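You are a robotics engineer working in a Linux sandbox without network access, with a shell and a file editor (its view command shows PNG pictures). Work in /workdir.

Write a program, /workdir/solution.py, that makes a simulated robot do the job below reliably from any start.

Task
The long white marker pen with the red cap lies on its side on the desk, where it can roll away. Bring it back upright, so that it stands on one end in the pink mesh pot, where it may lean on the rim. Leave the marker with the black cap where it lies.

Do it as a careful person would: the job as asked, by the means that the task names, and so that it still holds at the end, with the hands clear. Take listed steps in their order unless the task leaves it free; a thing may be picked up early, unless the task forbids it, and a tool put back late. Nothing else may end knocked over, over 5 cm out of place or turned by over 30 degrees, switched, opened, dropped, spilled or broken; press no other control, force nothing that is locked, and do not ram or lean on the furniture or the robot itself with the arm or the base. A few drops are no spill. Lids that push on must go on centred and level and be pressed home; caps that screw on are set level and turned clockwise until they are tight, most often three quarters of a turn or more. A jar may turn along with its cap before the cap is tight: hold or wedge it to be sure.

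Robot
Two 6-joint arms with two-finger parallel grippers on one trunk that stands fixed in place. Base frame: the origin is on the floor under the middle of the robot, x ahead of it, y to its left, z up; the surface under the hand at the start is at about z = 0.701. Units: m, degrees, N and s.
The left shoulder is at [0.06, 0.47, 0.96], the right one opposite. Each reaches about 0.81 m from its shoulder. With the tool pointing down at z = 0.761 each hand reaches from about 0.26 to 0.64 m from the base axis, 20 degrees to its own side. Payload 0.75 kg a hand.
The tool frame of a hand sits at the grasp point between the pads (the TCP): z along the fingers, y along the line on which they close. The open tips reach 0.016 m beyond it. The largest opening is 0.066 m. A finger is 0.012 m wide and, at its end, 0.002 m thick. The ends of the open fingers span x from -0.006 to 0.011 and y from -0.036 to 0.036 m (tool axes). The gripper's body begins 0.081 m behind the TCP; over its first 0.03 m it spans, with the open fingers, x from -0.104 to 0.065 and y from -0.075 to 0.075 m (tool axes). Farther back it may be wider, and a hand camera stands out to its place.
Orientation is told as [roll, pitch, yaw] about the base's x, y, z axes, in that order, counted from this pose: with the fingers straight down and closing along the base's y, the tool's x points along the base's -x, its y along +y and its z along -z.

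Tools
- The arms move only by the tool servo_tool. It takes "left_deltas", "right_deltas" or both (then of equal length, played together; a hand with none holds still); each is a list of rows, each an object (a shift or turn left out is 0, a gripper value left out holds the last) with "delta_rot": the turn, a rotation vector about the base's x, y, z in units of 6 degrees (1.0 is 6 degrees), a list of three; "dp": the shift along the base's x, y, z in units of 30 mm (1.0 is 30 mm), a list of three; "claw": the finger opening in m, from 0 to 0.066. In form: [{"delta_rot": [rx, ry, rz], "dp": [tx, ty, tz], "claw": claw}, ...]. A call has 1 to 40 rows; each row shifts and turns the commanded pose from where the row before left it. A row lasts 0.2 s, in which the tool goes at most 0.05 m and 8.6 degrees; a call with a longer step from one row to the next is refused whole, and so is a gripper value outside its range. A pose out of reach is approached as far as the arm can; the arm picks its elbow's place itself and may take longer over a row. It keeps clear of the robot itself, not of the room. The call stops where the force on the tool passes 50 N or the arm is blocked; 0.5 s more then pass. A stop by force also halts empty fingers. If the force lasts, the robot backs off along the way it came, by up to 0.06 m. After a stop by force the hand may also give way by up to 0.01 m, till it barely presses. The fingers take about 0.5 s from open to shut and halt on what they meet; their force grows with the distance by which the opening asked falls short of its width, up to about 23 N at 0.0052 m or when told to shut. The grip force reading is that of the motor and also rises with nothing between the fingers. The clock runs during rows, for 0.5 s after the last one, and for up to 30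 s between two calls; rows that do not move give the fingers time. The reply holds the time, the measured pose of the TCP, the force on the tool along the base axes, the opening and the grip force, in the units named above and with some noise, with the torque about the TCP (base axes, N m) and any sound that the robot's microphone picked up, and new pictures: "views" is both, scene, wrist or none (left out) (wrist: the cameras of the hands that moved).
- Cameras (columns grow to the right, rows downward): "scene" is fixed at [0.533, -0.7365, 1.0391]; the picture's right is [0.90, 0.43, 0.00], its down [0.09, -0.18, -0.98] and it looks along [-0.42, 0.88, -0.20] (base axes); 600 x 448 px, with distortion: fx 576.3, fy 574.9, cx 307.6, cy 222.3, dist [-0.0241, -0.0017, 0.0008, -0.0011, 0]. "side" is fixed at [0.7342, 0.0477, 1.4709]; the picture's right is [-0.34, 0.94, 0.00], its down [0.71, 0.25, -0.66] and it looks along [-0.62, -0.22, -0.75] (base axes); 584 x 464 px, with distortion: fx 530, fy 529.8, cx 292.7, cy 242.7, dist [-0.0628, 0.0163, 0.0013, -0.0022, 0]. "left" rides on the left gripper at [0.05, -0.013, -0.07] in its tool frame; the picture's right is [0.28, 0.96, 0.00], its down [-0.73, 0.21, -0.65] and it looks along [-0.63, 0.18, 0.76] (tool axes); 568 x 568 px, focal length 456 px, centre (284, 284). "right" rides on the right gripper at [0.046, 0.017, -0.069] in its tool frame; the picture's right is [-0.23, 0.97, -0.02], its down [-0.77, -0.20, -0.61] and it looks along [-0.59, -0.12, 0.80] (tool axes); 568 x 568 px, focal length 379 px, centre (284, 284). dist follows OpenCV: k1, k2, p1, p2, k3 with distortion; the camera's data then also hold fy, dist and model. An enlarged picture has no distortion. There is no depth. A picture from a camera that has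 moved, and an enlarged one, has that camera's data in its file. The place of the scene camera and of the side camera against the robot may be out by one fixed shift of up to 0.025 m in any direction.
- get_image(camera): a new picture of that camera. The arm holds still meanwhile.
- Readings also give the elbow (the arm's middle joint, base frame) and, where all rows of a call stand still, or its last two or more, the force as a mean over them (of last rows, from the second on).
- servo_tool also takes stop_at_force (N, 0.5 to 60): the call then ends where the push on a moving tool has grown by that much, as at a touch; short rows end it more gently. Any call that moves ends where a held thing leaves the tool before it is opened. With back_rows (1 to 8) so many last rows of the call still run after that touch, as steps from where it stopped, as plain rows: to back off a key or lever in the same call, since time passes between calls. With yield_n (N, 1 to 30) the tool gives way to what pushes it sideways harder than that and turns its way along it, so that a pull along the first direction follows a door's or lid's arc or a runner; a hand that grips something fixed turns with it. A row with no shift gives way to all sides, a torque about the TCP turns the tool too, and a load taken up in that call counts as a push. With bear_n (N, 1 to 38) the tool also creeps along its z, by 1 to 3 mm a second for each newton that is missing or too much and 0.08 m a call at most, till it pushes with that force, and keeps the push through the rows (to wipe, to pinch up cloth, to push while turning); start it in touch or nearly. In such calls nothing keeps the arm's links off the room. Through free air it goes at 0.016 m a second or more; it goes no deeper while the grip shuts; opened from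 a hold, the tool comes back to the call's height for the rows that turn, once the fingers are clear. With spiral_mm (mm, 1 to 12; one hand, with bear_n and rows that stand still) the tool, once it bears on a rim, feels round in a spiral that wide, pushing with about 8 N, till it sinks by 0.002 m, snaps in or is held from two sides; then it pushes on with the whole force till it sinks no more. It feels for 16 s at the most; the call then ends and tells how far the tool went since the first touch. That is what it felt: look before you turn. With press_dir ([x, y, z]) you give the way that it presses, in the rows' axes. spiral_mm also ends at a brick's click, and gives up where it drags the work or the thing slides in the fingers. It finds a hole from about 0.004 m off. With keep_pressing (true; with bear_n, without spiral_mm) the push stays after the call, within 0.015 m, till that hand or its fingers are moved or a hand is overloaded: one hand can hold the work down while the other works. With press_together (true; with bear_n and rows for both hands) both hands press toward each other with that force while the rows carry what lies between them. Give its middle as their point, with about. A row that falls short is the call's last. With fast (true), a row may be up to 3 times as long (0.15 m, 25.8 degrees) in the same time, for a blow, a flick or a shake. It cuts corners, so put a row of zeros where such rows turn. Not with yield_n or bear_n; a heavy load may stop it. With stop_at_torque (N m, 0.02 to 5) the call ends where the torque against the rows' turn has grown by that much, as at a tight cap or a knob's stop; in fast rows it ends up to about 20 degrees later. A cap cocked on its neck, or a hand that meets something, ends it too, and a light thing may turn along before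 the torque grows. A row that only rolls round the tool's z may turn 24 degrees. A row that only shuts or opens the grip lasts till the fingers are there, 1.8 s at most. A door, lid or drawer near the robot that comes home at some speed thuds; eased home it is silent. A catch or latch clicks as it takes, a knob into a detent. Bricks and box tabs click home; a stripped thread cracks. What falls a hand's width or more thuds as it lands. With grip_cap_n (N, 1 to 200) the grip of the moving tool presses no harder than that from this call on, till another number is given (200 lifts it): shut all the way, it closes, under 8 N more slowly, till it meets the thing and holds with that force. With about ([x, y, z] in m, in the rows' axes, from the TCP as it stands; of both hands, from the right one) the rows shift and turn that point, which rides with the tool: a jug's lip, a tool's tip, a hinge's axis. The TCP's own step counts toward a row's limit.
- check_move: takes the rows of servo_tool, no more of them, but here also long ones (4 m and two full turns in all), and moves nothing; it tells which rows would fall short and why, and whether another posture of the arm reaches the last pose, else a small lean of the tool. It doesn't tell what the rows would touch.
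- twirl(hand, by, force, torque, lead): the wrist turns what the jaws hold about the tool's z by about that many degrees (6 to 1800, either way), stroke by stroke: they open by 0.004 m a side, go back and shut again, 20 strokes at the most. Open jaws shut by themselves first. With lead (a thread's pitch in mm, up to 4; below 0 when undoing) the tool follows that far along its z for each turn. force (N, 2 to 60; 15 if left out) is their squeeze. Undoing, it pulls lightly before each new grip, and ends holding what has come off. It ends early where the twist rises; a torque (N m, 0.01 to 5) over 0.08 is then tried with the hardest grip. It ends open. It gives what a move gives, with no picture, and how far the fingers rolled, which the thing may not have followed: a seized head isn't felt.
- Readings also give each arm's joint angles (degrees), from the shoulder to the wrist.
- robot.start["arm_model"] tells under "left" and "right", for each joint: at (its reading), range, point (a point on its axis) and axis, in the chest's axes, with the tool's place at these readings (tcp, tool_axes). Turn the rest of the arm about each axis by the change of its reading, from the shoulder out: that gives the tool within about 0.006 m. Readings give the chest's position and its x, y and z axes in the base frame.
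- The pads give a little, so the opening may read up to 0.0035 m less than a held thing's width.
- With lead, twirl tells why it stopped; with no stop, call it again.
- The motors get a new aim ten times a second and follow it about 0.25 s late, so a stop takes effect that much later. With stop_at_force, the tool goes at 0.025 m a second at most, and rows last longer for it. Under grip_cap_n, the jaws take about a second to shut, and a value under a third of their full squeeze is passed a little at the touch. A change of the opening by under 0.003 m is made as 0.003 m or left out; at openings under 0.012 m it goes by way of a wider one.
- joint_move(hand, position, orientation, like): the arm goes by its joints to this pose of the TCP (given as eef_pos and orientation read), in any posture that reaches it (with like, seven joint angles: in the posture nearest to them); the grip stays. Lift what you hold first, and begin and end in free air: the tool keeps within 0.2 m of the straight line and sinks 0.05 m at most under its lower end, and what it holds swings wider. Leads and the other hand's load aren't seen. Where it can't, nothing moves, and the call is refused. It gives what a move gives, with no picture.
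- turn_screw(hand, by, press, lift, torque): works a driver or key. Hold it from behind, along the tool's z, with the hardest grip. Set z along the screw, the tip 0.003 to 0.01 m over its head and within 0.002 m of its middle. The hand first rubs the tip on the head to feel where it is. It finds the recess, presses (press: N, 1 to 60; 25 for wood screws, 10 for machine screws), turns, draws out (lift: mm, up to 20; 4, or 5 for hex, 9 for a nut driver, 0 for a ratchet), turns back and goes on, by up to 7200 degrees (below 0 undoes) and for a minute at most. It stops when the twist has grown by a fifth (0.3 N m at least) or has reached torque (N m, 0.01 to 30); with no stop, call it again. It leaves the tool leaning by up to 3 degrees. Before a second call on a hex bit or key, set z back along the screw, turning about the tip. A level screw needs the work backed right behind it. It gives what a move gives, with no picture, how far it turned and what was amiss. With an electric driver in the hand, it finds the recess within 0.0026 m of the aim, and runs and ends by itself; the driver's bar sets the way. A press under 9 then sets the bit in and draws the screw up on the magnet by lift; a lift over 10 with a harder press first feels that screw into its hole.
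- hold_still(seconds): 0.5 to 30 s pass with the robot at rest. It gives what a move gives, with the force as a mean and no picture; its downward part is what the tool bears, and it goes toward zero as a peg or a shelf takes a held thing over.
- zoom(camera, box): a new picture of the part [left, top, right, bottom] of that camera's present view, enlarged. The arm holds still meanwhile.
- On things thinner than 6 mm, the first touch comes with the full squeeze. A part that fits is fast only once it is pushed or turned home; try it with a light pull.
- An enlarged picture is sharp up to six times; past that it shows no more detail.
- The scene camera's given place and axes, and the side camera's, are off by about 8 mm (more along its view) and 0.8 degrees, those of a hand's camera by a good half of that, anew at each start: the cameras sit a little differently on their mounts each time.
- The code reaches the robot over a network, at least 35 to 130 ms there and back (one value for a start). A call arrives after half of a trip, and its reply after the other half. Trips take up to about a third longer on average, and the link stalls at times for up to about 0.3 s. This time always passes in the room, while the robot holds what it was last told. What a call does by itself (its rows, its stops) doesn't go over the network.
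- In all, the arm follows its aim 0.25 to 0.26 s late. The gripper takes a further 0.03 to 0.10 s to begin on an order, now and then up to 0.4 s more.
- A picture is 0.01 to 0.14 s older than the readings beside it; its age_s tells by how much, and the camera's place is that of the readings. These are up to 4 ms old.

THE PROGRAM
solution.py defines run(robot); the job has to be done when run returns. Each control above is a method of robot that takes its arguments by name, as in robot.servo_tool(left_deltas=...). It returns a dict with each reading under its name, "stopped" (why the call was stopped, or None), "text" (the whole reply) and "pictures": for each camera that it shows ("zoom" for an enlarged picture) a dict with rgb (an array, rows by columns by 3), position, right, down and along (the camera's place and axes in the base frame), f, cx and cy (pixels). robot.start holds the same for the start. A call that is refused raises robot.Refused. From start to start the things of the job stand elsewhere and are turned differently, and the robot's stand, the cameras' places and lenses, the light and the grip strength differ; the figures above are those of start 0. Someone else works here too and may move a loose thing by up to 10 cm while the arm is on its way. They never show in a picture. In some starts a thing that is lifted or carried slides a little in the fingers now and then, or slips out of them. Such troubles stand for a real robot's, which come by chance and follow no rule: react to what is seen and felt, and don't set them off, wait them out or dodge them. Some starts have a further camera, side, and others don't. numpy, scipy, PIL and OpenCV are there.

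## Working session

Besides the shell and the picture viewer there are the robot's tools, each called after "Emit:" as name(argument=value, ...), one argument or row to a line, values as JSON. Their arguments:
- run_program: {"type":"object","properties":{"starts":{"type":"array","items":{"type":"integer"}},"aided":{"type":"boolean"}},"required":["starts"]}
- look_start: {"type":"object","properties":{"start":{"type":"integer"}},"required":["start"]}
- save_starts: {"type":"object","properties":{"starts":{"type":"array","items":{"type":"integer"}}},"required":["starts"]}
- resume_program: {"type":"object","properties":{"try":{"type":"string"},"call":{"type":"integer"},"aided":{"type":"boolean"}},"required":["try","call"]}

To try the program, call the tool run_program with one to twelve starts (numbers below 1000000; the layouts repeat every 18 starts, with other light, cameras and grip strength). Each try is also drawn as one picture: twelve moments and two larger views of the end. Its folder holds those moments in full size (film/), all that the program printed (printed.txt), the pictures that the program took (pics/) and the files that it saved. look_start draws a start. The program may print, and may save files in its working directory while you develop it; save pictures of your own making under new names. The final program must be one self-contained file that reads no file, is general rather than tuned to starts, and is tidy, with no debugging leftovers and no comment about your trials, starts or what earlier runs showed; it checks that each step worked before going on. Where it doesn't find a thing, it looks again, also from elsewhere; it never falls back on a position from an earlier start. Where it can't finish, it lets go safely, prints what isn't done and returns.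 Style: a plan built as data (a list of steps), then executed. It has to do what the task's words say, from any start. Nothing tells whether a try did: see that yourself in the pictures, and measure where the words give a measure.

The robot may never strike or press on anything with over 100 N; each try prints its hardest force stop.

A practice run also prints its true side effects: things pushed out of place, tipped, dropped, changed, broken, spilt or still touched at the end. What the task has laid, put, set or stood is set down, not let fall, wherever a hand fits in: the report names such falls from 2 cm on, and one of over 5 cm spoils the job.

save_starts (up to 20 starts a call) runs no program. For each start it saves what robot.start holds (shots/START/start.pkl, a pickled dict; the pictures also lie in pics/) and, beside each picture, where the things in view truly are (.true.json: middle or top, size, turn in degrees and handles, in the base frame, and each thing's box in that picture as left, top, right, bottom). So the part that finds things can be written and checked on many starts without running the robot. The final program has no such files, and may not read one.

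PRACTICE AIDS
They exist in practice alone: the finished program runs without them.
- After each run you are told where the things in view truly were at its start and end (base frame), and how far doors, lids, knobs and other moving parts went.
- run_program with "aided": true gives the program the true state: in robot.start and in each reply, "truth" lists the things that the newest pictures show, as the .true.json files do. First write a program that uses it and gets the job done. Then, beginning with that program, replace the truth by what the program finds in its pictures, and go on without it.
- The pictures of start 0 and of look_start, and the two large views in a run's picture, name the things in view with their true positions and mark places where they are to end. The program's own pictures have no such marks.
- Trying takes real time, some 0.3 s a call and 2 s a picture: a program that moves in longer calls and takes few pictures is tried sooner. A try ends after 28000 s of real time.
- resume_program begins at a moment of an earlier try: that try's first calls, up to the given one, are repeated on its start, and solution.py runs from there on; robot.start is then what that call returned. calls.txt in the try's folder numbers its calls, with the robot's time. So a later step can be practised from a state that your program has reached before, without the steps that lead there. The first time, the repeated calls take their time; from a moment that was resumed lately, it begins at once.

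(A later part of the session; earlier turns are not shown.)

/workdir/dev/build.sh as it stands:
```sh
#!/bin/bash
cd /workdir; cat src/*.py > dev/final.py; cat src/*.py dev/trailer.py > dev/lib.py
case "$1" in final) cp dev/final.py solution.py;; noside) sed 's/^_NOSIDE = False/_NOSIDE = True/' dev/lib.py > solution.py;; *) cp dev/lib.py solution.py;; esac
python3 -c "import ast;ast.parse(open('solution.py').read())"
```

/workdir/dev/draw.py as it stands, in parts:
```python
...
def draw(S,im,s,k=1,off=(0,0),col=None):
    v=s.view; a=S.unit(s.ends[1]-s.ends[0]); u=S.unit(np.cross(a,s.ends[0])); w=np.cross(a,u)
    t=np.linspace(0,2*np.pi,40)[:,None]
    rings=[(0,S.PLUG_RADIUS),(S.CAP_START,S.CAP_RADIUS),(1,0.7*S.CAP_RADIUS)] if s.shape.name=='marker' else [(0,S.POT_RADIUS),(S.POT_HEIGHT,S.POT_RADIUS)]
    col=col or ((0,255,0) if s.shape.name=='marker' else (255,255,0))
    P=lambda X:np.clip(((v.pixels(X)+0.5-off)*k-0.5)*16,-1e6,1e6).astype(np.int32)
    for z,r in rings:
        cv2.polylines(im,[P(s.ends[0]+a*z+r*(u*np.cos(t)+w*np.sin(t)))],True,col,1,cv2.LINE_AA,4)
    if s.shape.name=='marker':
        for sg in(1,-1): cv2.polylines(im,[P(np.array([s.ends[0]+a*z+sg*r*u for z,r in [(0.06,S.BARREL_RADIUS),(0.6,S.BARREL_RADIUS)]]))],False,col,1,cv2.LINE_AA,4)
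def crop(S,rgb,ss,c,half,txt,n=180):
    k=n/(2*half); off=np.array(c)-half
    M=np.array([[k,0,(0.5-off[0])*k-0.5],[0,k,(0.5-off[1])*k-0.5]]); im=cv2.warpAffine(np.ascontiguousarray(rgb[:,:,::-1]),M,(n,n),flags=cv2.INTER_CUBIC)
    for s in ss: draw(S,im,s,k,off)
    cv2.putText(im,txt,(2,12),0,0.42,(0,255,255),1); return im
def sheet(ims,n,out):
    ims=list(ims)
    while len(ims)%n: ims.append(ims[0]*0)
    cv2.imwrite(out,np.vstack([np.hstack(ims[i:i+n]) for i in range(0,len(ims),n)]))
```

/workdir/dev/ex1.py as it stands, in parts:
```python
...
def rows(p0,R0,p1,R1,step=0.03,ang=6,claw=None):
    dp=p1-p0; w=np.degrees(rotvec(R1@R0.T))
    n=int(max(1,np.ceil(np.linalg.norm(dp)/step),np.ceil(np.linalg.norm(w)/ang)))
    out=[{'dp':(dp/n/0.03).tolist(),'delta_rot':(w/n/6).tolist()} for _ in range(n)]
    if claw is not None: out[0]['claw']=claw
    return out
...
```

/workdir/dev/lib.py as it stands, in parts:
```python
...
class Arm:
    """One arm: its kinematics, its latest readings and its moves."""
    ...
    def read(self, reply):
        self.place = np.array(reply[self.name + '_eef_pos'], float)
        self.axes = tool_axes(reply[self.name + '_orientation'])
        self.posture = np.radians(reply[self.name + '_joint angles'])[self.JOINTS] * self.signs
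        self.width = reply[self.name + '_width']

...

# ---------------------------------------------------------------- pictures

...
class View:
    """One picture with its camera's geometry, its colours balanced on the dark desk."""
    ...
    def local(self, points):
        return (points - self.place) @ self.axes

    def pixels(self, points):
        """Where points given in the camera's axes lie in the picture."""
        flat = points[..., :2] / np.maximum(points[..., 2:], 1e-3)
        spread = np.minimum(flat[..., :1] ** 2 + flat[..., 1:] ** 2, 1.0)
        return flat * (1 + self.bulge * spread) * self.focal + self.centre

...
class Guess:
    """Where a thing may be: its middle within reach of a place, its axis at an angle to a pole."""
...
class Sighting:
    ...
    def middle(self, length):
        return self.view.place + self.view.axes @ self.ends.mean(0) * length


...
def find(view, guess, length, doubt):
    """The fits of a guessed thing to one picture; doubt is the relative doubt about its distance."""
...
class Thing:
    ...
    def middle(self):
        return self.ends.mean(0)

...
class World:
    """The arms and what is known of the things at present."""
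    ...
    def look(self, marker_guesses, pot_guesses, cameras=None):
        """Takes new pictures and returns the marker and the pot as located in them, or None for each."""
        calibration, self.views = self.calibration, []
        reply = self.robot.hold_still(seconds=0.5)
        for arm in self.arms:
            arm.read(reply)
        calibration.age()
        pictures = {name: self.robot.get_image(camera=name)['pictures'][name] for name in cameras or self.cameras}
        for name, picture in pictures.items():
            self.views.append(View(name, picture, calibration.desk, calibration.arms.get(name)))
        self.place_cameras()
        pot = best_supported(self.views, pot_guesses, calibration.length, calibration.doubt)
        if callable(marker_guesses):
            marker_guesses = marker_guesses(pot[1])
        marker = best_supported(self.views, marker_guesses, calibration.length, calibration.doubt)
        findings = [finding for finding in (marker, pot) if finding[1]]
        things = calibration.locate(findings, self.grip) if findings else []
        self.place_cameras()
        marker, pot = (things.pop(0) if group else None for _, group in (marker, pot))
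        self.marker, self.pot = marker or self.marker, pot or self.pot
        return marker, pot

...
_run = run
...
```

```bash
cd /workdir && T(){ cut -c1-175 runs/$1/trace.txt | sed 's/ eL.*//; s/cpu[0-9.]* //' | grep -v 'step post\|step bring\|step survey\|step lower the f\|step grip it'; }; echo == 14; T 009_start14 | head -24; echo == 15;  T 009_start15 | sed 's/ | stan.* dL/ dL/; s/ p\[.*//' | head -60; echo == 16; T 009_start16 | grep 'PLAN\|Setb'; echo == 17; T 009_start17 | head -16
```

```text
== 14
  look t6.0 lyin sc65 si72 ri40 | stan sc37 si53 ri56 dL0.0 dz11.2 m[ -7.6 -10.2  11. ] p[ -8.1 -12.8  11.1]
 PLAN right end1 way[-0.9  0.   0.5] tip[-86.7   0.   62.4] cost1.7 steps9 cpu0.1
  look t15.6 lyin sc66 si72 le67 ri71 | stan sc33 si53 le54 dL0.3 dz11.4 m[  3.4 -10.3  11.2] p[  2.4 -13.4  11.5]
  look t20.2 lyin sc66 si72 le67 ri71 | stan sc36 si53 le53 dL0.2 dz10.5 m[ 3.6 -8.9 10.3] p[  3.2 -13.3  10.5]
  look t31.4 held sc55 si69 le66 ri37 | stan sc28 si53 le54 dL1.2 dz3.2 m[ 3.2 -6.2  5. ] p[  4.4 -12.8   3.6]
 step lift it 31.4 tip[-90.4   1.6  58.7] lean28 w0.0176 pot[235.8  10.8]
 step carry the marker upright over the pot 34.1 tip[-90.4   1.6  58.7] lean28 w0.0176 pot[233.3  57.7]
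 step line it up with the pot 38.1 tip[-90.4   1.6  58.7] lean28 w0.0176 pot[  3.5 141.7]
  look t39.1 stan sc36 si41 le24 ri31 dL1.2 dz4.5 p[  5.  -11.3   5. ]
  look t41.6 stan sc36 si41 le25 ri32 dL1.2 dz5.1 p[  4.6 -11.1   5.6]
  look t44.1 stan sc36 si41 le24 ri32 dL1.2 dz5.6 p[  4.2 -11.1   6. ]
  look t46.6 stan sc36 si41 le24 ri32 dL1.2 dz5.9 p[  4.1 -10.6   6.3]
  look t49.0 stan sc36 si41 le24 ri32 dL1.2 dz6.1 p[  3.9 -10.7   6.5]
  look t51.4 stan sc37 si41 le25 ri31 dL1.1 dz6.1 p[  4.  -10.7   6.5]
  look t53.8 stan sc37 si41 le26 ri32 dL1.1 dz6.1 p[  3.8 -10.4   6.5]
Setback - line it up with the pot: the marker is not seen to line up with the pot
 step lay the marker back on the desk 53.8 tip[-90.4   1.6  58.7] lean28 w0.0176 pot[  8.7 141.1]
  look t60.7 held sc26 si63 le62 ri52 | stan sc39 si51 le53 dL0.8 dz4.1 m[ 2.2 -4.4  3.5] p[ 1.4 -9.3  4.3]
 step let go and lift the hand clear 68.6 tip[-95.    1.   61.3] lean29 w0.0175 pot[373.2   7.6]
  look t78.5 lyin si75 le54 ri66 | stan sc37 si53 ri55 dL1.1 dz1.7 m[ 4.1 -6.2  1.4] p[ 1.1 -8.1  2. ]
 PLAN right end1 way[-0.9  0.   0.5] tip[-87.7   0.   62.9] cost1.6 steps9 cpu0.1
  look t87.3 lyin si74 le74 ri76 | stan sc34 si51 le53 dL0.9 dz1.7 m[ 1.8 -4.5  1.5] p[ 0.3 -8.2  2. ]
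  look t91.8 lyin si70 le69 ri72 | stan sc37 si50 le52 dL0.9 dz1.3 m[ 2.5 -3.8  1.1] p[ 0.3 -8.   1.7]
  look t99.6 held si53 le53 ri47 | stan sc37 si51 le52 dL0.5 dz2.3 m[ 2.4 -1.9  1.9] p[-0.  -7.5  2.4]
== 15
  look t5.1 lyin sc69 si70 le74 dL-0.3 dz-4.4 m[-6.1  5.7 -5. ]
 PLAN left end1 way[-0.9  0.   0.3] tip[-89.9   0.   44.6] cost3.3 steps9 cpu0.1
  look t16.2 lyin sc70 le70 dL0.1 dz-2.9 m[ 4.7  4.1 -3.3]
  look t20.7 lyin sc70 le75 dL-0.2 dz-2.2 m[ 3.9  3.6 -2.6]
  look t29.9 stan sc53 si52 ri54 dL-0.4 dz-1.6
Setback - grip it: what the fingers hold is not seen to be the red marker
 step lift the left hand clear 29.9 
  look t41.8 lyin sc69 si69 le73 dL-0.2 dz-1.9 m[ 2.   5.8 -2.4]
 PLAN left end1 way[-0.9  0.   0.3] tip[-90.    0.   44.6] cost3.4 steps9 cpu0.1
  look t52.4 lyin sc71 le71 dL-0.0 dz-1.9 m[ 4.3  4.2 -2.3]
  look t57.1 lyin sc43 le51 dL-0.2 dz-0.8 m[ 3.7  5.6 -0.2]
Setback - lower the fingers around it: the marker has moved
 step lift the left hand clear 57.1 
  look t68.5 lyin sc40 si69 le73 dL-0.2 dz-1.0 m[ 2.8  5.1 -0.4]
 PLAN left end-1 way[-0.9  0.   0.3] tip[-90.    0.   44.6] cost4.3 steps9 cpu0.1
  look t76.8 lyin sc41 si70 le76 dL-0.4 dz0.9 m[1.  3.1 1.4]
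  look t81.4 lyin sc41 si67 le77 dL-0.5 dz1.2 m[-0.2  1.5  1.6]
  look t91.4 held sc59 si57 dL-1.0 dz-0.6 m[ 2.4  1.  -2.1]
 step lift it 91.4 tip[-97.8  -0.7  37.1] lean13 w0.0138 pot[171.  12.]
   ! 94.9 stopped in row 4 (left hand): the held thing left the tool; the commanded pose is now the measured one
Setback - lift it: stopped in row 4 (left hand): the held thing left the tool; the commanded pose is now the measured one
 step lift the left hand clear 94.9 
  look t103.2 lyin sc58 si69 le73 dL-1.0 dz-0.5 m[-0.8  3.1 -0.1]
 PLAN left end-1 way[-0.9  0.   0.3] tip[-89.3   0.   44.4] cost4.4 steps9 cpu0.1
  look t111.2 lyin sc57 si71 le77 dL-0.9 dz0.7 m[-0.8  2.2  1.2]
  look t115.5 lyin sc59 si68 le77 dL-1.0 dz0.9 m[-1.6  1.4  1.3]
  look t125.7 held si56 dL-1.1 dz-0.3 m[5.3 1.2 5.4]
 step lift it 125.7 tip[-100.6    5.7   21.3] lean2 w0.0138 pot[170.3  30.2]
Setback - lift it: the marker is not between the fingers
 step lift the left hand clear 128.3 
  look t136.3 lyin sc66 si69 le73 dL-1.0 dz-0.4 m[-1.6  2.  -1. ]
 PLAN left end-1 way[-0.9  0.   0.3] tip[-89.2   0.   44.4] cost4.6 steps9 cpu0.1
  look t144.3 lyin sc66 si70 le75 dL-1.0 dz0.6 m[-1.5  1.3  0.1]
  look t148.5 lyin sc66 si67 le76 dL-1.0 dz0.4 m[-2.3  0.7 -0.3]
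  look t159.6 held sc61 si57 dL-1.4 dz-0.2 m[ 0.8  0.4 -2. ]
 step lift it 159.6 tip[-95.5   0.3  38.1] lean13 w0.0138 pot[174.5  14.6]
   ! 162.8 stopped in row 4 (left hand): the held thing left the tool; the commanded pose is now the measured one
Setback - lift it: stopped in row 4 (left hand): the held thing left the tool; the commanded pose is now the measured one
 step lift the left hand clear 162.8 
  look t170.7 lyin sc69 si68 le73 dL-1.2 dz-0.4 m[-2.1  1.4 -1. ]
 PLAN left end-1 way[-0.9  0.   0.3] tip[-89.1   0.   44.4] cost4.9 steps9 cpu0.1
  look t178.6 lyin sc69 si70 le76 dL-1.0 dz0.4 m[-1.9  1.  -0.1]
  look t182.9 lyin sc69 si67 le76 dL-1.0 dz0.2 m[-2.6  0.5 -0.4]
  look t192.9 held sc62 si55 dL-1.4 dz-0.2 m[ 1.1 -0.2 -1.4]
 step lift it 192.9 tip[-94.9  -3.5  36.2] lean13 w0.014 pot[174.2  14.6]
   ! 196.0 stopped in row 4 (left hand): the held thing left the tool; the commanded pose is now the measured one
Setback - lift it: stopped in row 4 (left hand): the held thing left the tool; the commanded pose is now the measured one
 step lift the left hand clear 196.0 
  look t203.9 lyin sc70 si68 le73 dL-1.1 dz-0.2 m[-2.8  1.1 -0.8]
 PLAN left end1 way[-0.9  0.   0.3] tip[-89.1   0.   44.4] cost4.2 steps9 cpu0.1
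  look t214.2 lyin sc69 le71 ri27 dL-1.0 dz-0.6 m[-0.1 -0.5 -1.2]
  look t218.5 lyin sc68 le75 ri28 dL-0.9 dz-0.9 m[-0.4  0.4 -1.5]
  look t227.2 stan sc54 si52 ri55 dL-1.0 dz-0.0
Setback - grip it: what the fingers hold is not seen to be the red marker
 step lift the left hand clear 227.2 
  look t239.2 lyin sc69 si69 le72 dL-0.8 dz-0.3 m[-1.7  1.  -0.9]
 PLAN left end1 way[-1.   0.   0.2] tip[-67.8   0.   22.1] cost2.3 steps7 cpu1.1
  look t251.3 lyin sc69 le65 ri73 dL-0.6 dz1.0 m[ 0.4 -0.3  0.6]
  look t255.8 lyin sc68 le64 ri56 dL-0.4 dz-0.1 m[-0.8 -0.3 -0.8]
  look t264.5 stan sc51 si52 ri57 dL-0.4 dz-0.0
== 16
 PLAN right end1 way[-0.9  0.   0.5] tip[-97.7   0.   67.8] cost1.3 steps9 cpu0.1
Setback - lower the fingers around it: the marker has moved
 PLAN left end-1 way[-1.   0.   0.2] tip[-78.7   0.   22.8] cost2.3 steps7 cpu1.4
 PLAN left end1 way[-0.9  0.   0.5] tip[-98.7   0.   68.3] cost1.0 steps9 cpu0.1
== 17
  look t5.3 lyin sc44 si67 le70 ri80 | stan sc48 si54 le40 ri60 dL1.4 dz-5.5 m[ 7.5 -1.6 -6.1] p[ 7.3 -4.4 -5. ]
 PLAN right end1 way[-0.9  0.   0.5] tip[-95.1   0.   66.5] cost1.4 steps9 cpu0.1
  look t14.5 lyin sc43 si67 le54 ri77 | stan sc49 si54 le33 dL0.7 dz-6.4 m[ 3.1 -1.6 -7.2] p[ 2.2 -4.  -6.1]
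  look t19.2 lyin sc35 si66 le49 | stan sc52 si55 dL0.7 dz-5.9 m[ 3.9 -2.1 -7.5] p[ 2.6 -4.  -5.6]
Setback - lower the fingers around it: the marker has moved
 step lift the right hand clear 19.2 
  look t29.8 lyin sc39 si64 le72 ri78 | stan sc52 si54 le43 ri61 dL0.7 dz-6.2 m[ 2.9 -3.3 -7.8] p[ 2.1 -4.2 -6. ]
 PLAN right end1 way[-0.9  0.   0.3] tip[-72.3   0.   37.3] cost2.3 steps7 cpu0.9
  look t40.1 lyin sc38 si64 le72 ri76 | stan sc48 si42 le42 dL0.5 dz-2.9 m[ 2.6 -3.9 -4.4] p[ 1.2 -5.9 -2.8]
  look t44.9 lyin sc32 si41 le58 ri64 | stan sc50 si52 le31 dL0.5 dz-1.9 m[ 1.4 -4.5 -3.4] p[ 1.  -4.8 -1.8]
  look t53.4 stan sc51 si50 le35 dL0.1 dz-1.3 p[ 0.1 -5.8 -1.3]
Setback - grip it: what the fingers hold is not seen to be the red marker
 step lift the right hand clear 53.4 
  look t64.3 lyin sc40 si62 le73 ri78 | stan sc51 si54 le43 ri61 dL-0.1 dz-2.0 m[ 1.2 -4.5 -3.7] p[ 0.5 -4.4 -2.1]
 PLAN right end1 way[-0.9  0.   0.3] tip[-71.9   0.   37.2] cost2.3 steps7 cpu0.8
  look t73.7 lyin sc40 si64 le72 ri75 | stan sc48 si44 le42 dL0.0 dz-1.8 m[ 0.9 -4.4 -3.4] p[ 0.1 -4.8 -1.9]
```

```bash
cd /workdir && ls runs/009_start14/pics | head -40 | tr '\n' ' '; du -sh runs; df -h . | tail -1; nproc; free -g | head -2
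```

```text
000_left.json 000_left.png 000_right.json 000_right.png 000_scene.json 000_scene.png 000_side.json 000_side.png 005_scene.json 005_scene.png 006_side.json 006_side.png 007_left.json 007_left.png 008_right.json 008_right.png 013_scene.json 013_scene.png 014_side.json 014_side.png 015_left.json 015_left.png 016_right.json 016_right.png 020_scene.json 020_scene.png 021_side.json 021_side.png 022_left.json 022_left.png 023_right.json 023_right.png 038_scene.json 038_scene.png 039_side.json 039_side.png 040_left.json 040_left.png 041_right.json 041_right.png 2.1G	runs
/dev/vda        252G  4.0G   78G   5% /
2
               total        used        free      shared  buff/cache   available
Mem:               3           0           2           0           0           3
```

```bash
cd /workdir && cat > dev/at.py <<'EOF'
# dev/at.py out size run:t [run:t ...]  -> tiles the pictures of the look at time t
import sys,pickle,cv2,numpy as np
out=sys.argv[1]; sz=int(sys.argv[2]); rows=[]; cache={}
def looks(run):
    if run not in cache:
        L=pickle.load(open(f'runs/{run}/log.pkl','rb')); res=[]
        for n,kw,r in L:
            if n=='hold_still': res.append([r['t'],r,{}])
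            if n=='get_image' and res: res[-1][2].update(r['pictures'])
        cache.clear(); cache[run]=res
    return cache[run]
for a in sys.argv[3:]:
    run,t=a.split(':'); l=min(looks(run),key=lambda x:abs(x[0]-float(t))); ims=[]
    for n,p in l[2].items():
        im=np.ascontiguousarray(p['rgb'][:,:,::-1]); h,w=im.shape[:2]; k=sz/max(h,w); im=cv2.resize(im,(int(w*k),int(h*k)),interpolation=cv2.INTER_AREA)
        c=np.zeros((sz,sz,3),np.uint8); c[:im.shape[0],:im.shape[1]]=im; cv2.putText(c,f'{run} {l[0]} {n}',(4,16),0,0.5,(0,255,0),1); ims.append(c)
    while len(ims)<4: ims.append(ims[0]*0)
    rows.append(np.hstack(ims))
cv2.imwrite(out,np.vstack(rows))
EOF
python3 dev/at.py /tmp/a.png 420 009_start14:39.1 009_start15:29.9 009_start17:53.4 009_start15:91.4
python3 - <<'EOF'
import pickle
L=pickle.load(open('/workdir/runs/008_start5/log.pkl','rb'))
k=0
for n,kw,r in L:
    if n=='get_image':
        k+=1
        if k==18: print(r.keys(), r['truth'][:2])
EOF
```

```text
dict_keys(['stopped', 'text', 'taken', 'truth', 'pictures']) [{'name': 'marker pen', 'centre': [0.521, -0.031, 0.923], 'size': [0.121, 0.018, 0.016], 'yaw': 92.0, 'tilt': 89, 'foot_top_z': [0.863, 0.984]}, {'name': 'pen pot', 'centre': [0.528, -0.017, 0.749], 'size': [0.071, 0.071, 0.087], 'yaw': 152.0, 'tilt': 0, 'foot_top_z': [0.706, 0.793]}]
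```

View /tmp/a.png

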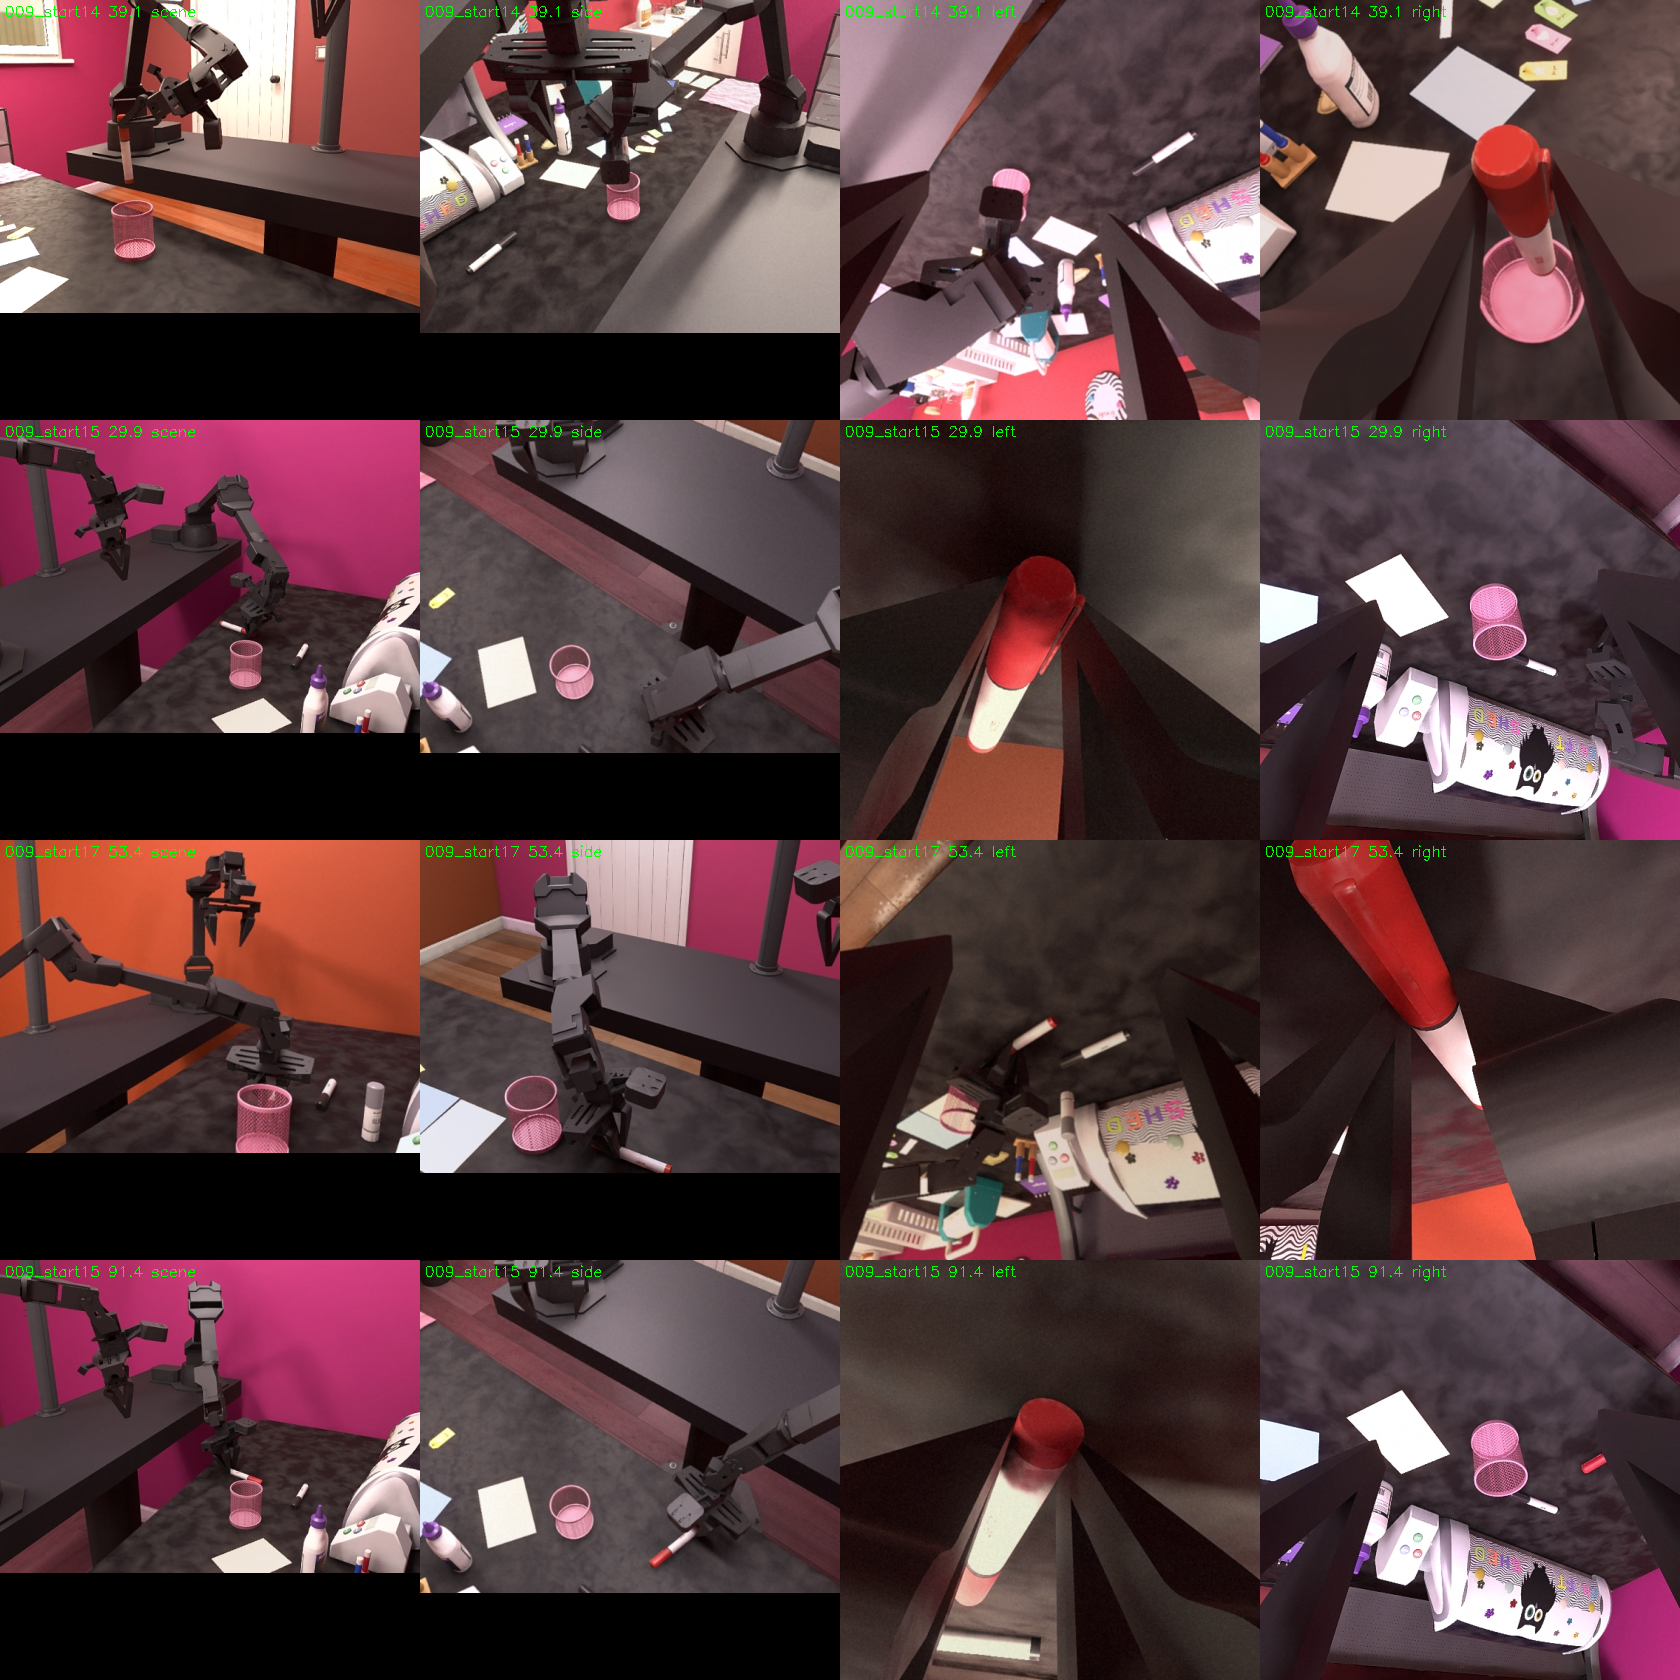

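```bash
cd /workdir && cat > dev/calls.py <<'EOF'
import sys,pickle,numpy as np
np.set_printoptions(precision=1,suppress=True,linewidth=200)
L=pickle.load(open(f'runs/{sys.argv[1]}/log.pkl','rb')); a,b=map(float,sys.argv[2:4]); t=0; last=None
for n,kw,r in L:
    t=r.get('t',t)
    if not a<=t<=b: continue
    if n=='servo_tool':
        h='left' if 'left_deltas' in kw else 'right'; rows=kw[h+'_deltas']
        print(t,h[0],len(rows),'d',np.sum([x['dp'] for x in rows],0)*30,rows[0].get('claw',''),'p',np.array(r[h+'_eef_pos'])*1000,r[h+'_orientation'],'F',r[h+'_ft_force'],'w',r[h+'_width'],r[h+'_gripper_force'],(r['stopped'] or '')[:60])
    if n=='get_image' and r.get('truth') and last!=t:
        last=t; m=r['truth'][0]; print(t,'  truth',m['centre'],m['yaw'],m.get('tilt'),m['foot_top_z'])
EOF
python3 dev/calls.py 009_start15 81 96; echo; python3 dev/calls.py 009_start15 119 129; echo; python3 dev/calls.py 009_start15 20 30
```

```text
81.4   truth [0.384, 0.08, 0.709] -14.0 36 [0.697, 0.721]
83.4 l 1 d [ -2.3  -2.6 -14.7]  p [343.1  91.4 746.3] [-0.4, -19.8, -19.0] F [-6.5, 12.7, 6.7] w 0.0499 0.0 
84.2 l 1 d [ -1.   -1.6 -11.5]  p [341.9  90.5 734.1] [-0.2, -19.6, -19.3] F [-5.5, 11.6, 8.5] w 0.0499 0.0 
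85.0 l 1 d [ 0.  0. -3.]  p [341.9  89.9 730.8] [-0.2, -19.6, -19.4] F [-6.2, 12.4, 7.9] w 0.0499 0.1 
85.8 l 1 d [ 0.  0. -3.]  p [341.9  89.4 728.7] [-0.2, -19.4, -19.2] F [-6.8, 12.5, 8.2] w 0.0499 0.0 
86.6 l 1 d [ 0.  0. -3.]  p [341.7  90.2 725.6] [-0.1, -19.4, -19.3] F [-6.8, 11.8, 7.9] w 0.0499 0.1 
87.3 l 1 d [ 0.  0. -3.]  p [341.7  89.7 721.9] [-0.1, -19.4, -19.3] F [-7.5, 11.1, 8.8] w 0.0499 0.0 
88.1 l 1 d [ 0.  0. -3.]  p [341.9  89.4 721.9] [-0.2, -19.5, -19.0] F [-8.2, 11.0, 13.3] w 0.0504 1.1 
88.9 l 1 d [0. 0. 7.]  p [341.6  89.6 721.8] [0.1, -19.4, -19.8] F [-4.1, 7.6, 3.6] w 0.0501 0.9 
90.3 l 3 d [0. 0. 0.] 0.0 p [347.2 105.7 720.6] [2.4, -18.3, -19.1] F [-7.1, 18.6, 20.6] w 0.014 26.2 
91.4   truth [0.392, 0.096, 0.71] -14.0 29 [0.698, 0.721]
94.9 l 4 d [ 0.  0. 65.]  p [340.1  93.4 770.5] [0.9, -18.1, -19.7] F [3.2, -5.9, -0.3] w 0.0 20.4 stopped in row 4 (left hand): the held thing left the tool; 

119.1 l 1 d [ 0.  0. -3.]  p [321.7  91.7 731.4] [0.7, -19.1, -18.9] F [-6.2, 11.2, 7.6] w 0.0499 0.1 
119.9 l 1 d [ 0.  0. -3.]  p [321.6  91.9 728.6] [0.7, -19.1, -18.9] F [-5.7, 11.8, 7.0] w 0.0499 0.0 
120.7 l 1 d [ 0.  0. -3.]  p [321.7  91.6 725.7] [0.6, -19.1, -18.8] F [-4.8, 10.0, 7.9] w 0.0499 0.0 
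121.5 l 1 d [ 0.  0. -3.]  p [321.9  91.1 722.4] [0.7, -19.0, -18.9] F [-6.2, 10.8, 8.8] w 0.0499 0.2 
122.2 l 1 d [ 0.  0. -3.]  p [322.2  90.6 721.9] [0.6, -19.2, -18.7] F [-8.8, 12.3, 12.8] w 0.0504 0.9 
123.0 l 1 d [0. 0. 7.]  p [322.   90.8 721.8] [0.8, -19.1, -19.4] F [-5.4, 8.7, 2.9] w 0.0501 0.2 
124.6 l 3 d [0. 0. 0.] 0.0 p [322.4  91.8 721.6] [0.8, -19.0, -18.6] F [-2.7, 5.1, 1.1] w 0.0138 26.0 
125.7   truth [0.364, 0.084, 0.709] -12.0 53 [0.697, 0.721]
128.3 l 4 d [ 0.  0. 65.]  p [321.8  90.8 774.3] [1.2, -18.5, -18.7] F [8.0, -13.7, -10.1] w 0.0046 0.2 

20.7   truth [0.359, 0.129, 0.71] -15.0 0 [0.702, 0.718]
22.8 l 1 d [ -1.5  -0.5 -15.7]  p [400.6 126.3 734.6] [-1.1, -22.9, 160.2] F [-18.5, 16.6, 7.2] w 0.0499 0.0 
23.6 l 1 d [ 3.4 -4.5 -7. ]  p [403.8 121.9 727.5] [-0.6, -22.2, 160.4] F [-18.5, 16.4, 7.6] w 0.0499 0.0 
24.3 l 1 d [ 0.  0. -3.]  p [404.  121.5 723.6] [-0.7, -22.2, 160.4] F [-18.0, 17.2, 6.9] w 0.0499 0.1 
25.1 l 1 d [ 0.  0. -3.]  p [405.2 119.7 721.6] [-0.2, -21.7, 160.4] F [-4.6, 4.6, 5.2] w 0.0499 0.0 
25.9 l 1 d [ 0.  0. -3.]  p [405.  119.3 720.5] [-0.1, -21.7, 160.3] F [-20.8, 18.9, 10.5] w 0.0501 1.0 
26.7 l 1 d [ 0.  0. -3.]  p [405.  119.3 720.5] [-0.1, -21.7, 160.3] F [-17.4, 15.3, 14.0] w 0.0501 0.2 
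27.5 l 1 d [0. 0. 7.]  p [405.  119.3 720.5] [-0.1, -21.7, 160.3] F [-6.6, 5.8, 5.9] w 0.0501 1.0 
28.9 l 3 d [0. 0. 0.] 0.0 p [405.3 119.6 720.5] [-0.1, -21.7, 160.4] F [0.2, -0.1, 4.0] w 0.017 26.4 
29.9   truth [0.359, 0.129, 0.71] -13.0 0 [0.702, 0.718]
```

```bash
cd /workdir && grep -n ' 12[2-8]\.' runs/009_start15/calls.txt | cut -c1-120; cat > solution.py <<'EOF'
import numpy as np
def run(robot):
    for k in range(9):
        r=robot.servo_tool(left_deltas=[{'dp':[0,0,0.4]}],views='both')
        m=r['truth'][0]
        print(r['left_eef_pos'],r['left_width'],r['left_gripper_force'],m['centre'],m['foot_top_z'],r['stopped'])
        if r['left_width']<0.008: break
EOF
```

```text
125:125 122.2 s servo_tool
126:126 123.0 s servo_tool
127:127 124.6 s servo_tool
128:128 125.7 s hold_still
129:129 125.8 s get_image
130:130 125.9 s get_image
131:131 126.0 s get_image
132:132 126.1 s get_image
133:133 128.3 s servo_tool
```

Emit:
resume_program(
  try="009_start15",
  call=132,
  aided=true,
)

```text
start 15: the program ran to its end; ended at 130 s after 5 calls; force stops 0; side effects: none; picture: runs/010_start15/film.png
truly, at the start (base frame, m): marker pen middle [0.359, 0.129, 0.71], turned -15.0 degrees; pen pot middle [0.47, -0.088, 0.745], turned 154.0 degrees; cream mount board blank middle [0.534, -0.214, 0.703], turned -33.0 degrees; glue bottle middle [0.655, -0.214, 0.784], turned 86.0 degrees; marker pen middle [0.558, 0.063, 0.71], turned -91.0 degrees
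truly, at the end (base frame, m): marker pen middle [0.351, 0.088, 0.71], turned -14.0 degrees; pen pot middle [0.47, -0.088, 0.745], turned 154.0 degrees; marker pen middle [0.558, 0.063, 0.71], turned -91.0 degrees; cream mount board blank middle [0.534, -0.214, 0.703], turned -33.0 degrees; plotter start button middle [0.698, -0.112, 0.757], slid to -0.0 (shut 0.0, open 0.002); star gift tag middle [0.5, -0.46, 0.703], turned -91.0 degrees; plotter front door middle [0.743, 0.2, 0.803], turned to -0.0 degrees (shut 0.0, open 106.0); plotter power button middle [0.72, -0.101, 0.775], slid to -0.0 (shut 0.0, open 0.002)
truly, parts that move: plotter front door turns from 0 (shut) to 106 (open) degrees: -0 at the start, -0 to -0 on the way, -0 at the end; plotter start button slides from 0 (shut) to 2 (open) mm: -0 at the start, -0 to -0 on the way, -0 at the end; plotter power button slides from 0 (shut) to 2 (open) mm: -0 at the start, -0 to -0 on the way, -0 at the end; plotter unload button slides from 0 (shut) to 2 (open) mm: -0 at the start, -0 to -0 on the way, -0 at the end; plotter top lid turns from 0 (shut) to 100 (open) degrees: -0 at the start, -0 to -0 on the way, -0 at the end
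[0.3206, 0.0935, 0.7223] 0.0138 26.2 [0.362, 0.086, 0.709] [0.697, 0.722] None
[0.3204, 0.0922, 0.7335] 0.0138 25.4 [0.362, 0.085, 0.72] [0.708, 0.733] None
[0.3212, 0.0912, 0.7465] 0.0138 26.5 [0.363, 0.083, 0.733] [0.721, 0.746] None
[0.3215, 0.0909, 0.7589] 0.015 0.4 [0.362, 0.082, 0.736] [0.713, 0.759] None
[0.3213, 0.0906, 0.7639] 0.0 18.8 [0.351, 0.088, 0.71] [0.699, 0.72] stopped in row 1 (left hand): the held thing left the tool; the commanded pose is now the measured one
```

```bash
cd /workdir && cat > dev/mkdata.py <<'EOF'
# replays logged runs with their own solution.py and stores the looks (without pixels) in runs/X/looks.pkl
import sys,pickle,importlib.util,io,contextlib,numpy as np,os
for run in sys.argv[1:]:
    if os.path.exists(f'{run}/looks.pkl'): continue
    spec=importlib.util.spec_from_file_location('S',f'{run}/solution.py'); S=importlib.util.module_from_spec(spec); sys.modules['S']=S; spec.loader.exec_module(S)
    L=pickle.load(open(f'{run}/log.pkl','rb'))
    class End(Exception): pass
    class R:
        Refused=type('Refused',(Exception,),{}); start=L[0][2]; i=0; t=0; truth=None
        def __getattr__(s,name):
            def f(**kw):
                s.i+=1
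                if s.i>=len(L) or L[s.i][0]!=name or len(out)>=22: raise End
                r=L[s.i][2]; s.t=r.get('t',s.t)
                if name=='get_image': s.truth=r.get('truth') or s.truth; idx[kw['camera']]=s.i
                return r
            return f
    out=[]; idx={}; rb=R(); bs0=S.best_supported; look0=S.World.look; cur={}
    def look(self,*a,**k):
        cur.clear(); cur['w']=self; cur['g']=[]; m,p=look0(self,*a,**k); c=self.calibration
        out.append(dict(run=run,t=rb.t,truth=rb.truth[:2],guesses=cur['g'],length=cur['L'],doubt=cur['d'],desk=c.desk,holder=self.grip and self.grip.arm.name,
            reply={k:v for k,v in L[min(idx[v.name] for v in self.views)-1][2].items() if k not in('pictures','truth','text')},
            marker=m and m.ends,pot=p and p.ends,
            views=[dict(name=v.name,file=f'{run}/pics/{idx[v.name]:03d}_{v.name}.png',pic={k:x for k,x in L[idx[v.name]][2]['pictures'][v.name].items() if k!='rgb'},before=b,after=(v.place,v.axes)) for v,b in zip(self.views,cur['b'])]))
        return m,p
    def bs(views,guesses,length,doubt):
        cur.update(L=length,d=doubt,b=[(v.place,v.axes) for v in views]); cur['g']+=[(g.state,g.middle,g.reach,g.pole,g.angle,g.play) for g in guesses]
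        return bs0(views,guesses,length,doubt)
    S.best_supported=bs; S.World.look=look
    try:
        with contextlib.redirect_stdout(io.StringIO()): S._run(rb)
    except End: pass
    pickle.dump(dict(start={k:v for k,v in L[0][2].items() if k not in('pictures','truth')},looks=out),open(f'{run}/looks.pkl','wb')); print(run,len(out),os.path.exists(out[-1]['views'][0]['file']))
    for n,kw,r in L:
        for p in r.get('pictures',{}).values(): p.pop('rgb',None)
    pickle.dump(L,open(f'{run}/log.pkl','wb')); del L
EOF
time python3 dev/mkdata.py runs/007_start4 runs/008_* runs/009_* | tr '\n' ';'
python3 - <<'EOF'
import pickle,glob,numpy as np
for f in sorted(glob.glob('/workdir/runs/00[789]*/log.pkl')):
    L=pickle.load(open(f,'rb')); prev={}; o=[]; h2=[]; rel=[]
    for n,kw,r in L:
        if n=='servo_tool':
            h='left' if 'left_deltas' in kw else 'right'; rows=kw[h+'_deltas']; p=np.array(r[h+'_eef_pos'])*1000; d=np.sum([x['dp'] for x in rows],0)*30
            if rows[0].get('claw')==0: o.append(round(np.linalg.norm(p-prev[h])))
            if abs(d[2]-65)<.01: h2.append(round(65-(p-prev[h])[2]))
            if abs(d[2]-7)<.01: rel.append(round(float((p-prev[h])[2]),1))
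            prev[h]=p
    print(f.split('/')[-2],'drag',o,'hyst',h2,'relief',rel[:8])
EOF
```

```text
runs/007_start4 8 False;runs/008_start0 8 False;runs/008_start1 9 True;runs/008_start2 8 False;runs/008_start3 11 False;runs/008_start5 8 False;runs/008_start6 11 False;runs/009_start10 8 False;runs/009_start11 8 False;runs/009_start12 8 False;runs/009_start13 11 True;runs/009_start14 22 False;runs/009_start15 22 False;runs/009_start16 16 False;runs/009_start17 22 False;runs/009_start7 8 False;runs/009_start8 8 False;runs/009_start9 13 False;007_start4 drag [1] hyst [14] relief [0.2, 0.1]
008_start0 drag [0] hyst [18] relief [0.0, 0.0]
008_start1 drag [2] hyst [22] relief [0.0, 0.1]
008_start2 drag [0] hyst [14] relief [0.1, 0.0]
008_start3 drag [1] hyst [19] relief [-0.1, 0.0]
008_start5 drag [1] hyst [10] relief [0.2, -0.1]
008_start6 drag [1] hyst [7] relief [0.0, 0.0]
009_start10 drag [0] hyst [22] relief [0.1, -0.3]
009_start11 drag [1] hyst [12] relief [-0.1, 0.0]
009_start12 drag [1] hyst [16] relief [0.1, -0.2]
009_start13 drag [1] hyst [13] relief [-0.2, 0.0]
009_start14 drag [1, 0, 1, 1, 1, 1, 0, 1, 0, 0, 1, 1] hyst [19, 22, 19, 25, 25, 21, 21, 21, 17, 21, 23, 23] relief [0.0, -0.1, -0.1, -0.1, 0.0, -0.1, -0.2, -0.1]
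009_start15 drag [0, 17, 1, 1, 2, 3, 1, 1] hyst [15, 12, 18, 12, 12] relief [0.0, -0.1, -0.1, -0.2, -0.1, -0.2, 0.0, -0.1]
009_start16 drag [8, 1] hyst [18, 16] relief [0.0, 0.1, 0.2, 0.0]
009_start17 drag [0, 3, 1, 1, 1, 3, 2, 2, 2, 1] hyst [19] relief [1.0, 0.0, 0.0, 0.8, 1.6, 0.0, 0.0, 0.0]
009_start7 drag [1] hyst [15] relief [0.1, 0.1]
009_start8 drag [1] hyst [24] relief [0.0, 0.0]
009_start9 drag [0, 1] hyst [25, 31] relief [0.1, -0.2, -0.1, 0.0]
real	4m21.590s
user	4m57.010s
sys	0m0.994s
```

```bash
cd /workdir && ls runs/008_start0/pics/*.png | head -14 | tr '\n' ' '; head -12 runs/008_start0/calls.txt; python3 -c "
import pickle
d=pickle.load(open('runs/008_start0/looks.pkl','rb'))
for l in d['looks']: print([v['file'][-13:] for v in l['views']])"; ls runs/008_start0/pics/*.png | tail -8 | tr '\n' ' '
```

```text
runs/008_start0/pics/000_left.png runs/008_start0/pics/000_right.png runs/008_start0/pics/000_scene.png runs/008_start0/pics/000_side.png runs/008_start0/pics/005_scene.png runs/008_start0/pics/006_side.png runs/008_start0/pics/007_left.png runs/008_start0/pics/008_right.png runs/008_start0/pics/014_scene.png runs/008_start0/pics/015_side.png runs/008_start0/pics/016_left.png runs/008_start0/pics/017_right.png runs/008_start0/pics/021_scene.png runs/008_start0/pics/022_side.png 1 2.4 s servo_tool
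2 4.5 s servo_tool
3 5.6 s hold_still
4 5.7 s get_image
5 5.8 s get_image
6 6.0 s get_image
7 6.1 s get_image
8 11.5 s servo_tool
9 15.4 s servo_tool
10 16.6 s hold_still
11 16.7 s get_image
12 16.8 s get_image
['004_scene.png', '/005_side.png', '/006_left.png', '007_right.png']
['011_scene.png', '/012_side.png', '/013_left.png', '014_right.png']
['018_scene.png', '/019_side.png', '/020_left.png', '021_right.png']
['030_scene.png', '/031_side.png', '/032_left.png', '033_right.png']
['037_scene.png', '/038_side.png', '/039_left.png', '040_right.png']
['043_scene.png', '/044_side.png', '/045_left.png', '046_right.png']
['058_scene.png', '/059_side.png', '/060_left.png', '061_right.png']
['069_scene.png', '/070_side.png', '/071_left.png', '072_right.png']
runs/008_start0/pics/065_scene.png runs/008_start0/pics/066_side.png runs/008_start0/pics/067_left.png runs/008_start0/pics/068_right.png runs/008_start0/pics/078_scene.png runs/008_start0/pics/079_side.png runs/008_start0/pics/080_left.png runs/008_start0/pics/081_right.png 
```

```bash
cd /workdir && cat > dev/ds.py <<'EOF'
import sys,pickle,glob,cv2,numpy as np,types
sys.path.insert(0,'/workdir/dev'); import lib as S
def load(run):
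    d=pickle.load(open(f'{run}/looks.pkl','rb'))
    files=sorted((f for f in glob.glob(f'{run}/pics/*.png') if not f.split('/')[-1].startswith('000_')),key=lambda f:int(f.split('/')[-1].split('_')[0])); k=0
    for l in d['looks']:
        l['start']=d['start']; l['run']=run; l['id']=f"{run.split('start')[-1]}:{l['t']:.0f}"
        for v in l['views']: v['file']=files[k]; assert v['name'] in files[k]; k+=1
        if l['truth']:
            m,p=l['truth']; up=m['foot_top_z'][1]-m['foot_top_z'][0]>0.08
            inpot=np.hypot(*np.subtract(m['centre'],p['centre'])[:2])<0.04 and m['foot_top_z'][0]<p['foot_top_z'][1]-0.03
            l['kind']=('inpot' if inpot else 'up' if up else 'flat') if l['holder'] else 'potted' if inpot else 'lying'
        else: l['kind']='?'
    return d['looks']
def views(l,names=None):
    rb=types.SimpleNamespace(start=l['start']); arms={n:S.Arm(rb,n) for n in('left','right')}
    for a in arms.values(): a.read(l['reply'])
    out=[]
    for v in l['views']:
        if names and v['name'] not in names: continue
        pic=dict(v['pic'],rgb=cv2.imread(v['file'])[:,:,::-1]); w=S.View(v['name'],pic,l['desk'],arms.get(v['name'])); w.place,w.axes=v['before']; w.raw=pic['rgb']; w.arms=arms
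        if hasattr(w,'mask_robot'): w.mask_robot(list(arms.values()))
        out.append(w)
    return out
def guesses(l,marker=True): return [S.Guess(S.POT if g[0]=='standing' else S.MARKER,*g) for g in l['guesses'] if (g[0]!='standing')==marker]
def true_marker(l):
    m,p=l['truth']; return np.array(m['centre'])+(l['pot'].mean(0)-p['centre'] if l['pot'] is not None else 0)
def everything(pat='runs/0*'): return [l for f in sorted(glob.glob(pat+'/looks.pkl')) for l in load(f[:-10])]
EOF
sed -i "s/s.shape.name=='marker'/s.shape.length==1/g" dev/draw.py
cat > dev/t3.py <<'EOF'
# dev/t3.py kind which(own|other|all) out [pattern] [first] [count]
import sys; sys.path.insert(0,'dev')
from ds import *; import draw
kind,which,out=sys.argv[1:4]; pat=sys.argv[4] if len(sys.argv)>4 else 'runs/0*'; ims=[]; seen={}; sc=[]
for l in everything(pat):
    if l['kind'] not in kind.split(','): continue
    seen[l['run'],l['kind']]=seen.get((l['run'],l['kind']),0)+1
    if seen[l['run'],l['kind']]>1: continue
    for v in views(l,[l['holder']] if which=='own' else [n for n in('scene','side','left','right') if which=='all' or n!=l['holder']]):
        c=v.local(true_marker(l)); px=v.pixels(c)
        if c[2]<0 or (px<0).any() or (px>v.size).any(): continue
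        ss=sorted((s for g in guesses(l) if (g.state=='potted')==(l['kind']=='potted') for s in S.find(v,g,l['length'],l['doubt'])),key=lambda s:-s.score)[:1]
        sc.append(round(ss[0].score*100) if ss else 0)
        ims.append(draw.crop(S,v.raw,ss,px,min(0.65*l['length']*v.focal[0]/c[2],200),f"{l['id']}{v.name[:2]} "+' '.join(f'{s.score*100:.0f} {1000*np.linalg.norm(s.middle(l["length"])-true_marker(l)):.0f}mm' for s in ss),150))
draw.sheet(ims,10,out); print(sorted(sc))
EOF
dev/build.sh; python3 dev/t3.py flat,up,inpot own /tmp/a.png;  python3 dev/t3.py potted all /tmp/b.png
```

```text
[0, 0, 0, 0, 0, 0, 0, 0, 0, 0, 0, 0, 0, 0, 0, 0, 0, 0, 0, 0, 0, 26, 26, 26, 26, 27, 27, 27, 28, 28, 29, 29, 31, 32, 32, 32, 33, 33, 33, 33, 34, 35, 42, 46, 48, 49, 49, 49, 55]
[0, 0, 0, 0, 0, 0, 0, 0, 0, 27, 28, 28, 29, 30, 31, 33, 33, 35, 36, 36, 37, 38, 38, 38, 39, 39, 39, 39, 39, 39, 40, 40, 44, 45, 45, 46, 46, 46, 48, 49, 50, 51, 51, 51, 53, 53, 54, 54, 55, 56, 57, 58, 59, 60, 60, 62, 63]
```

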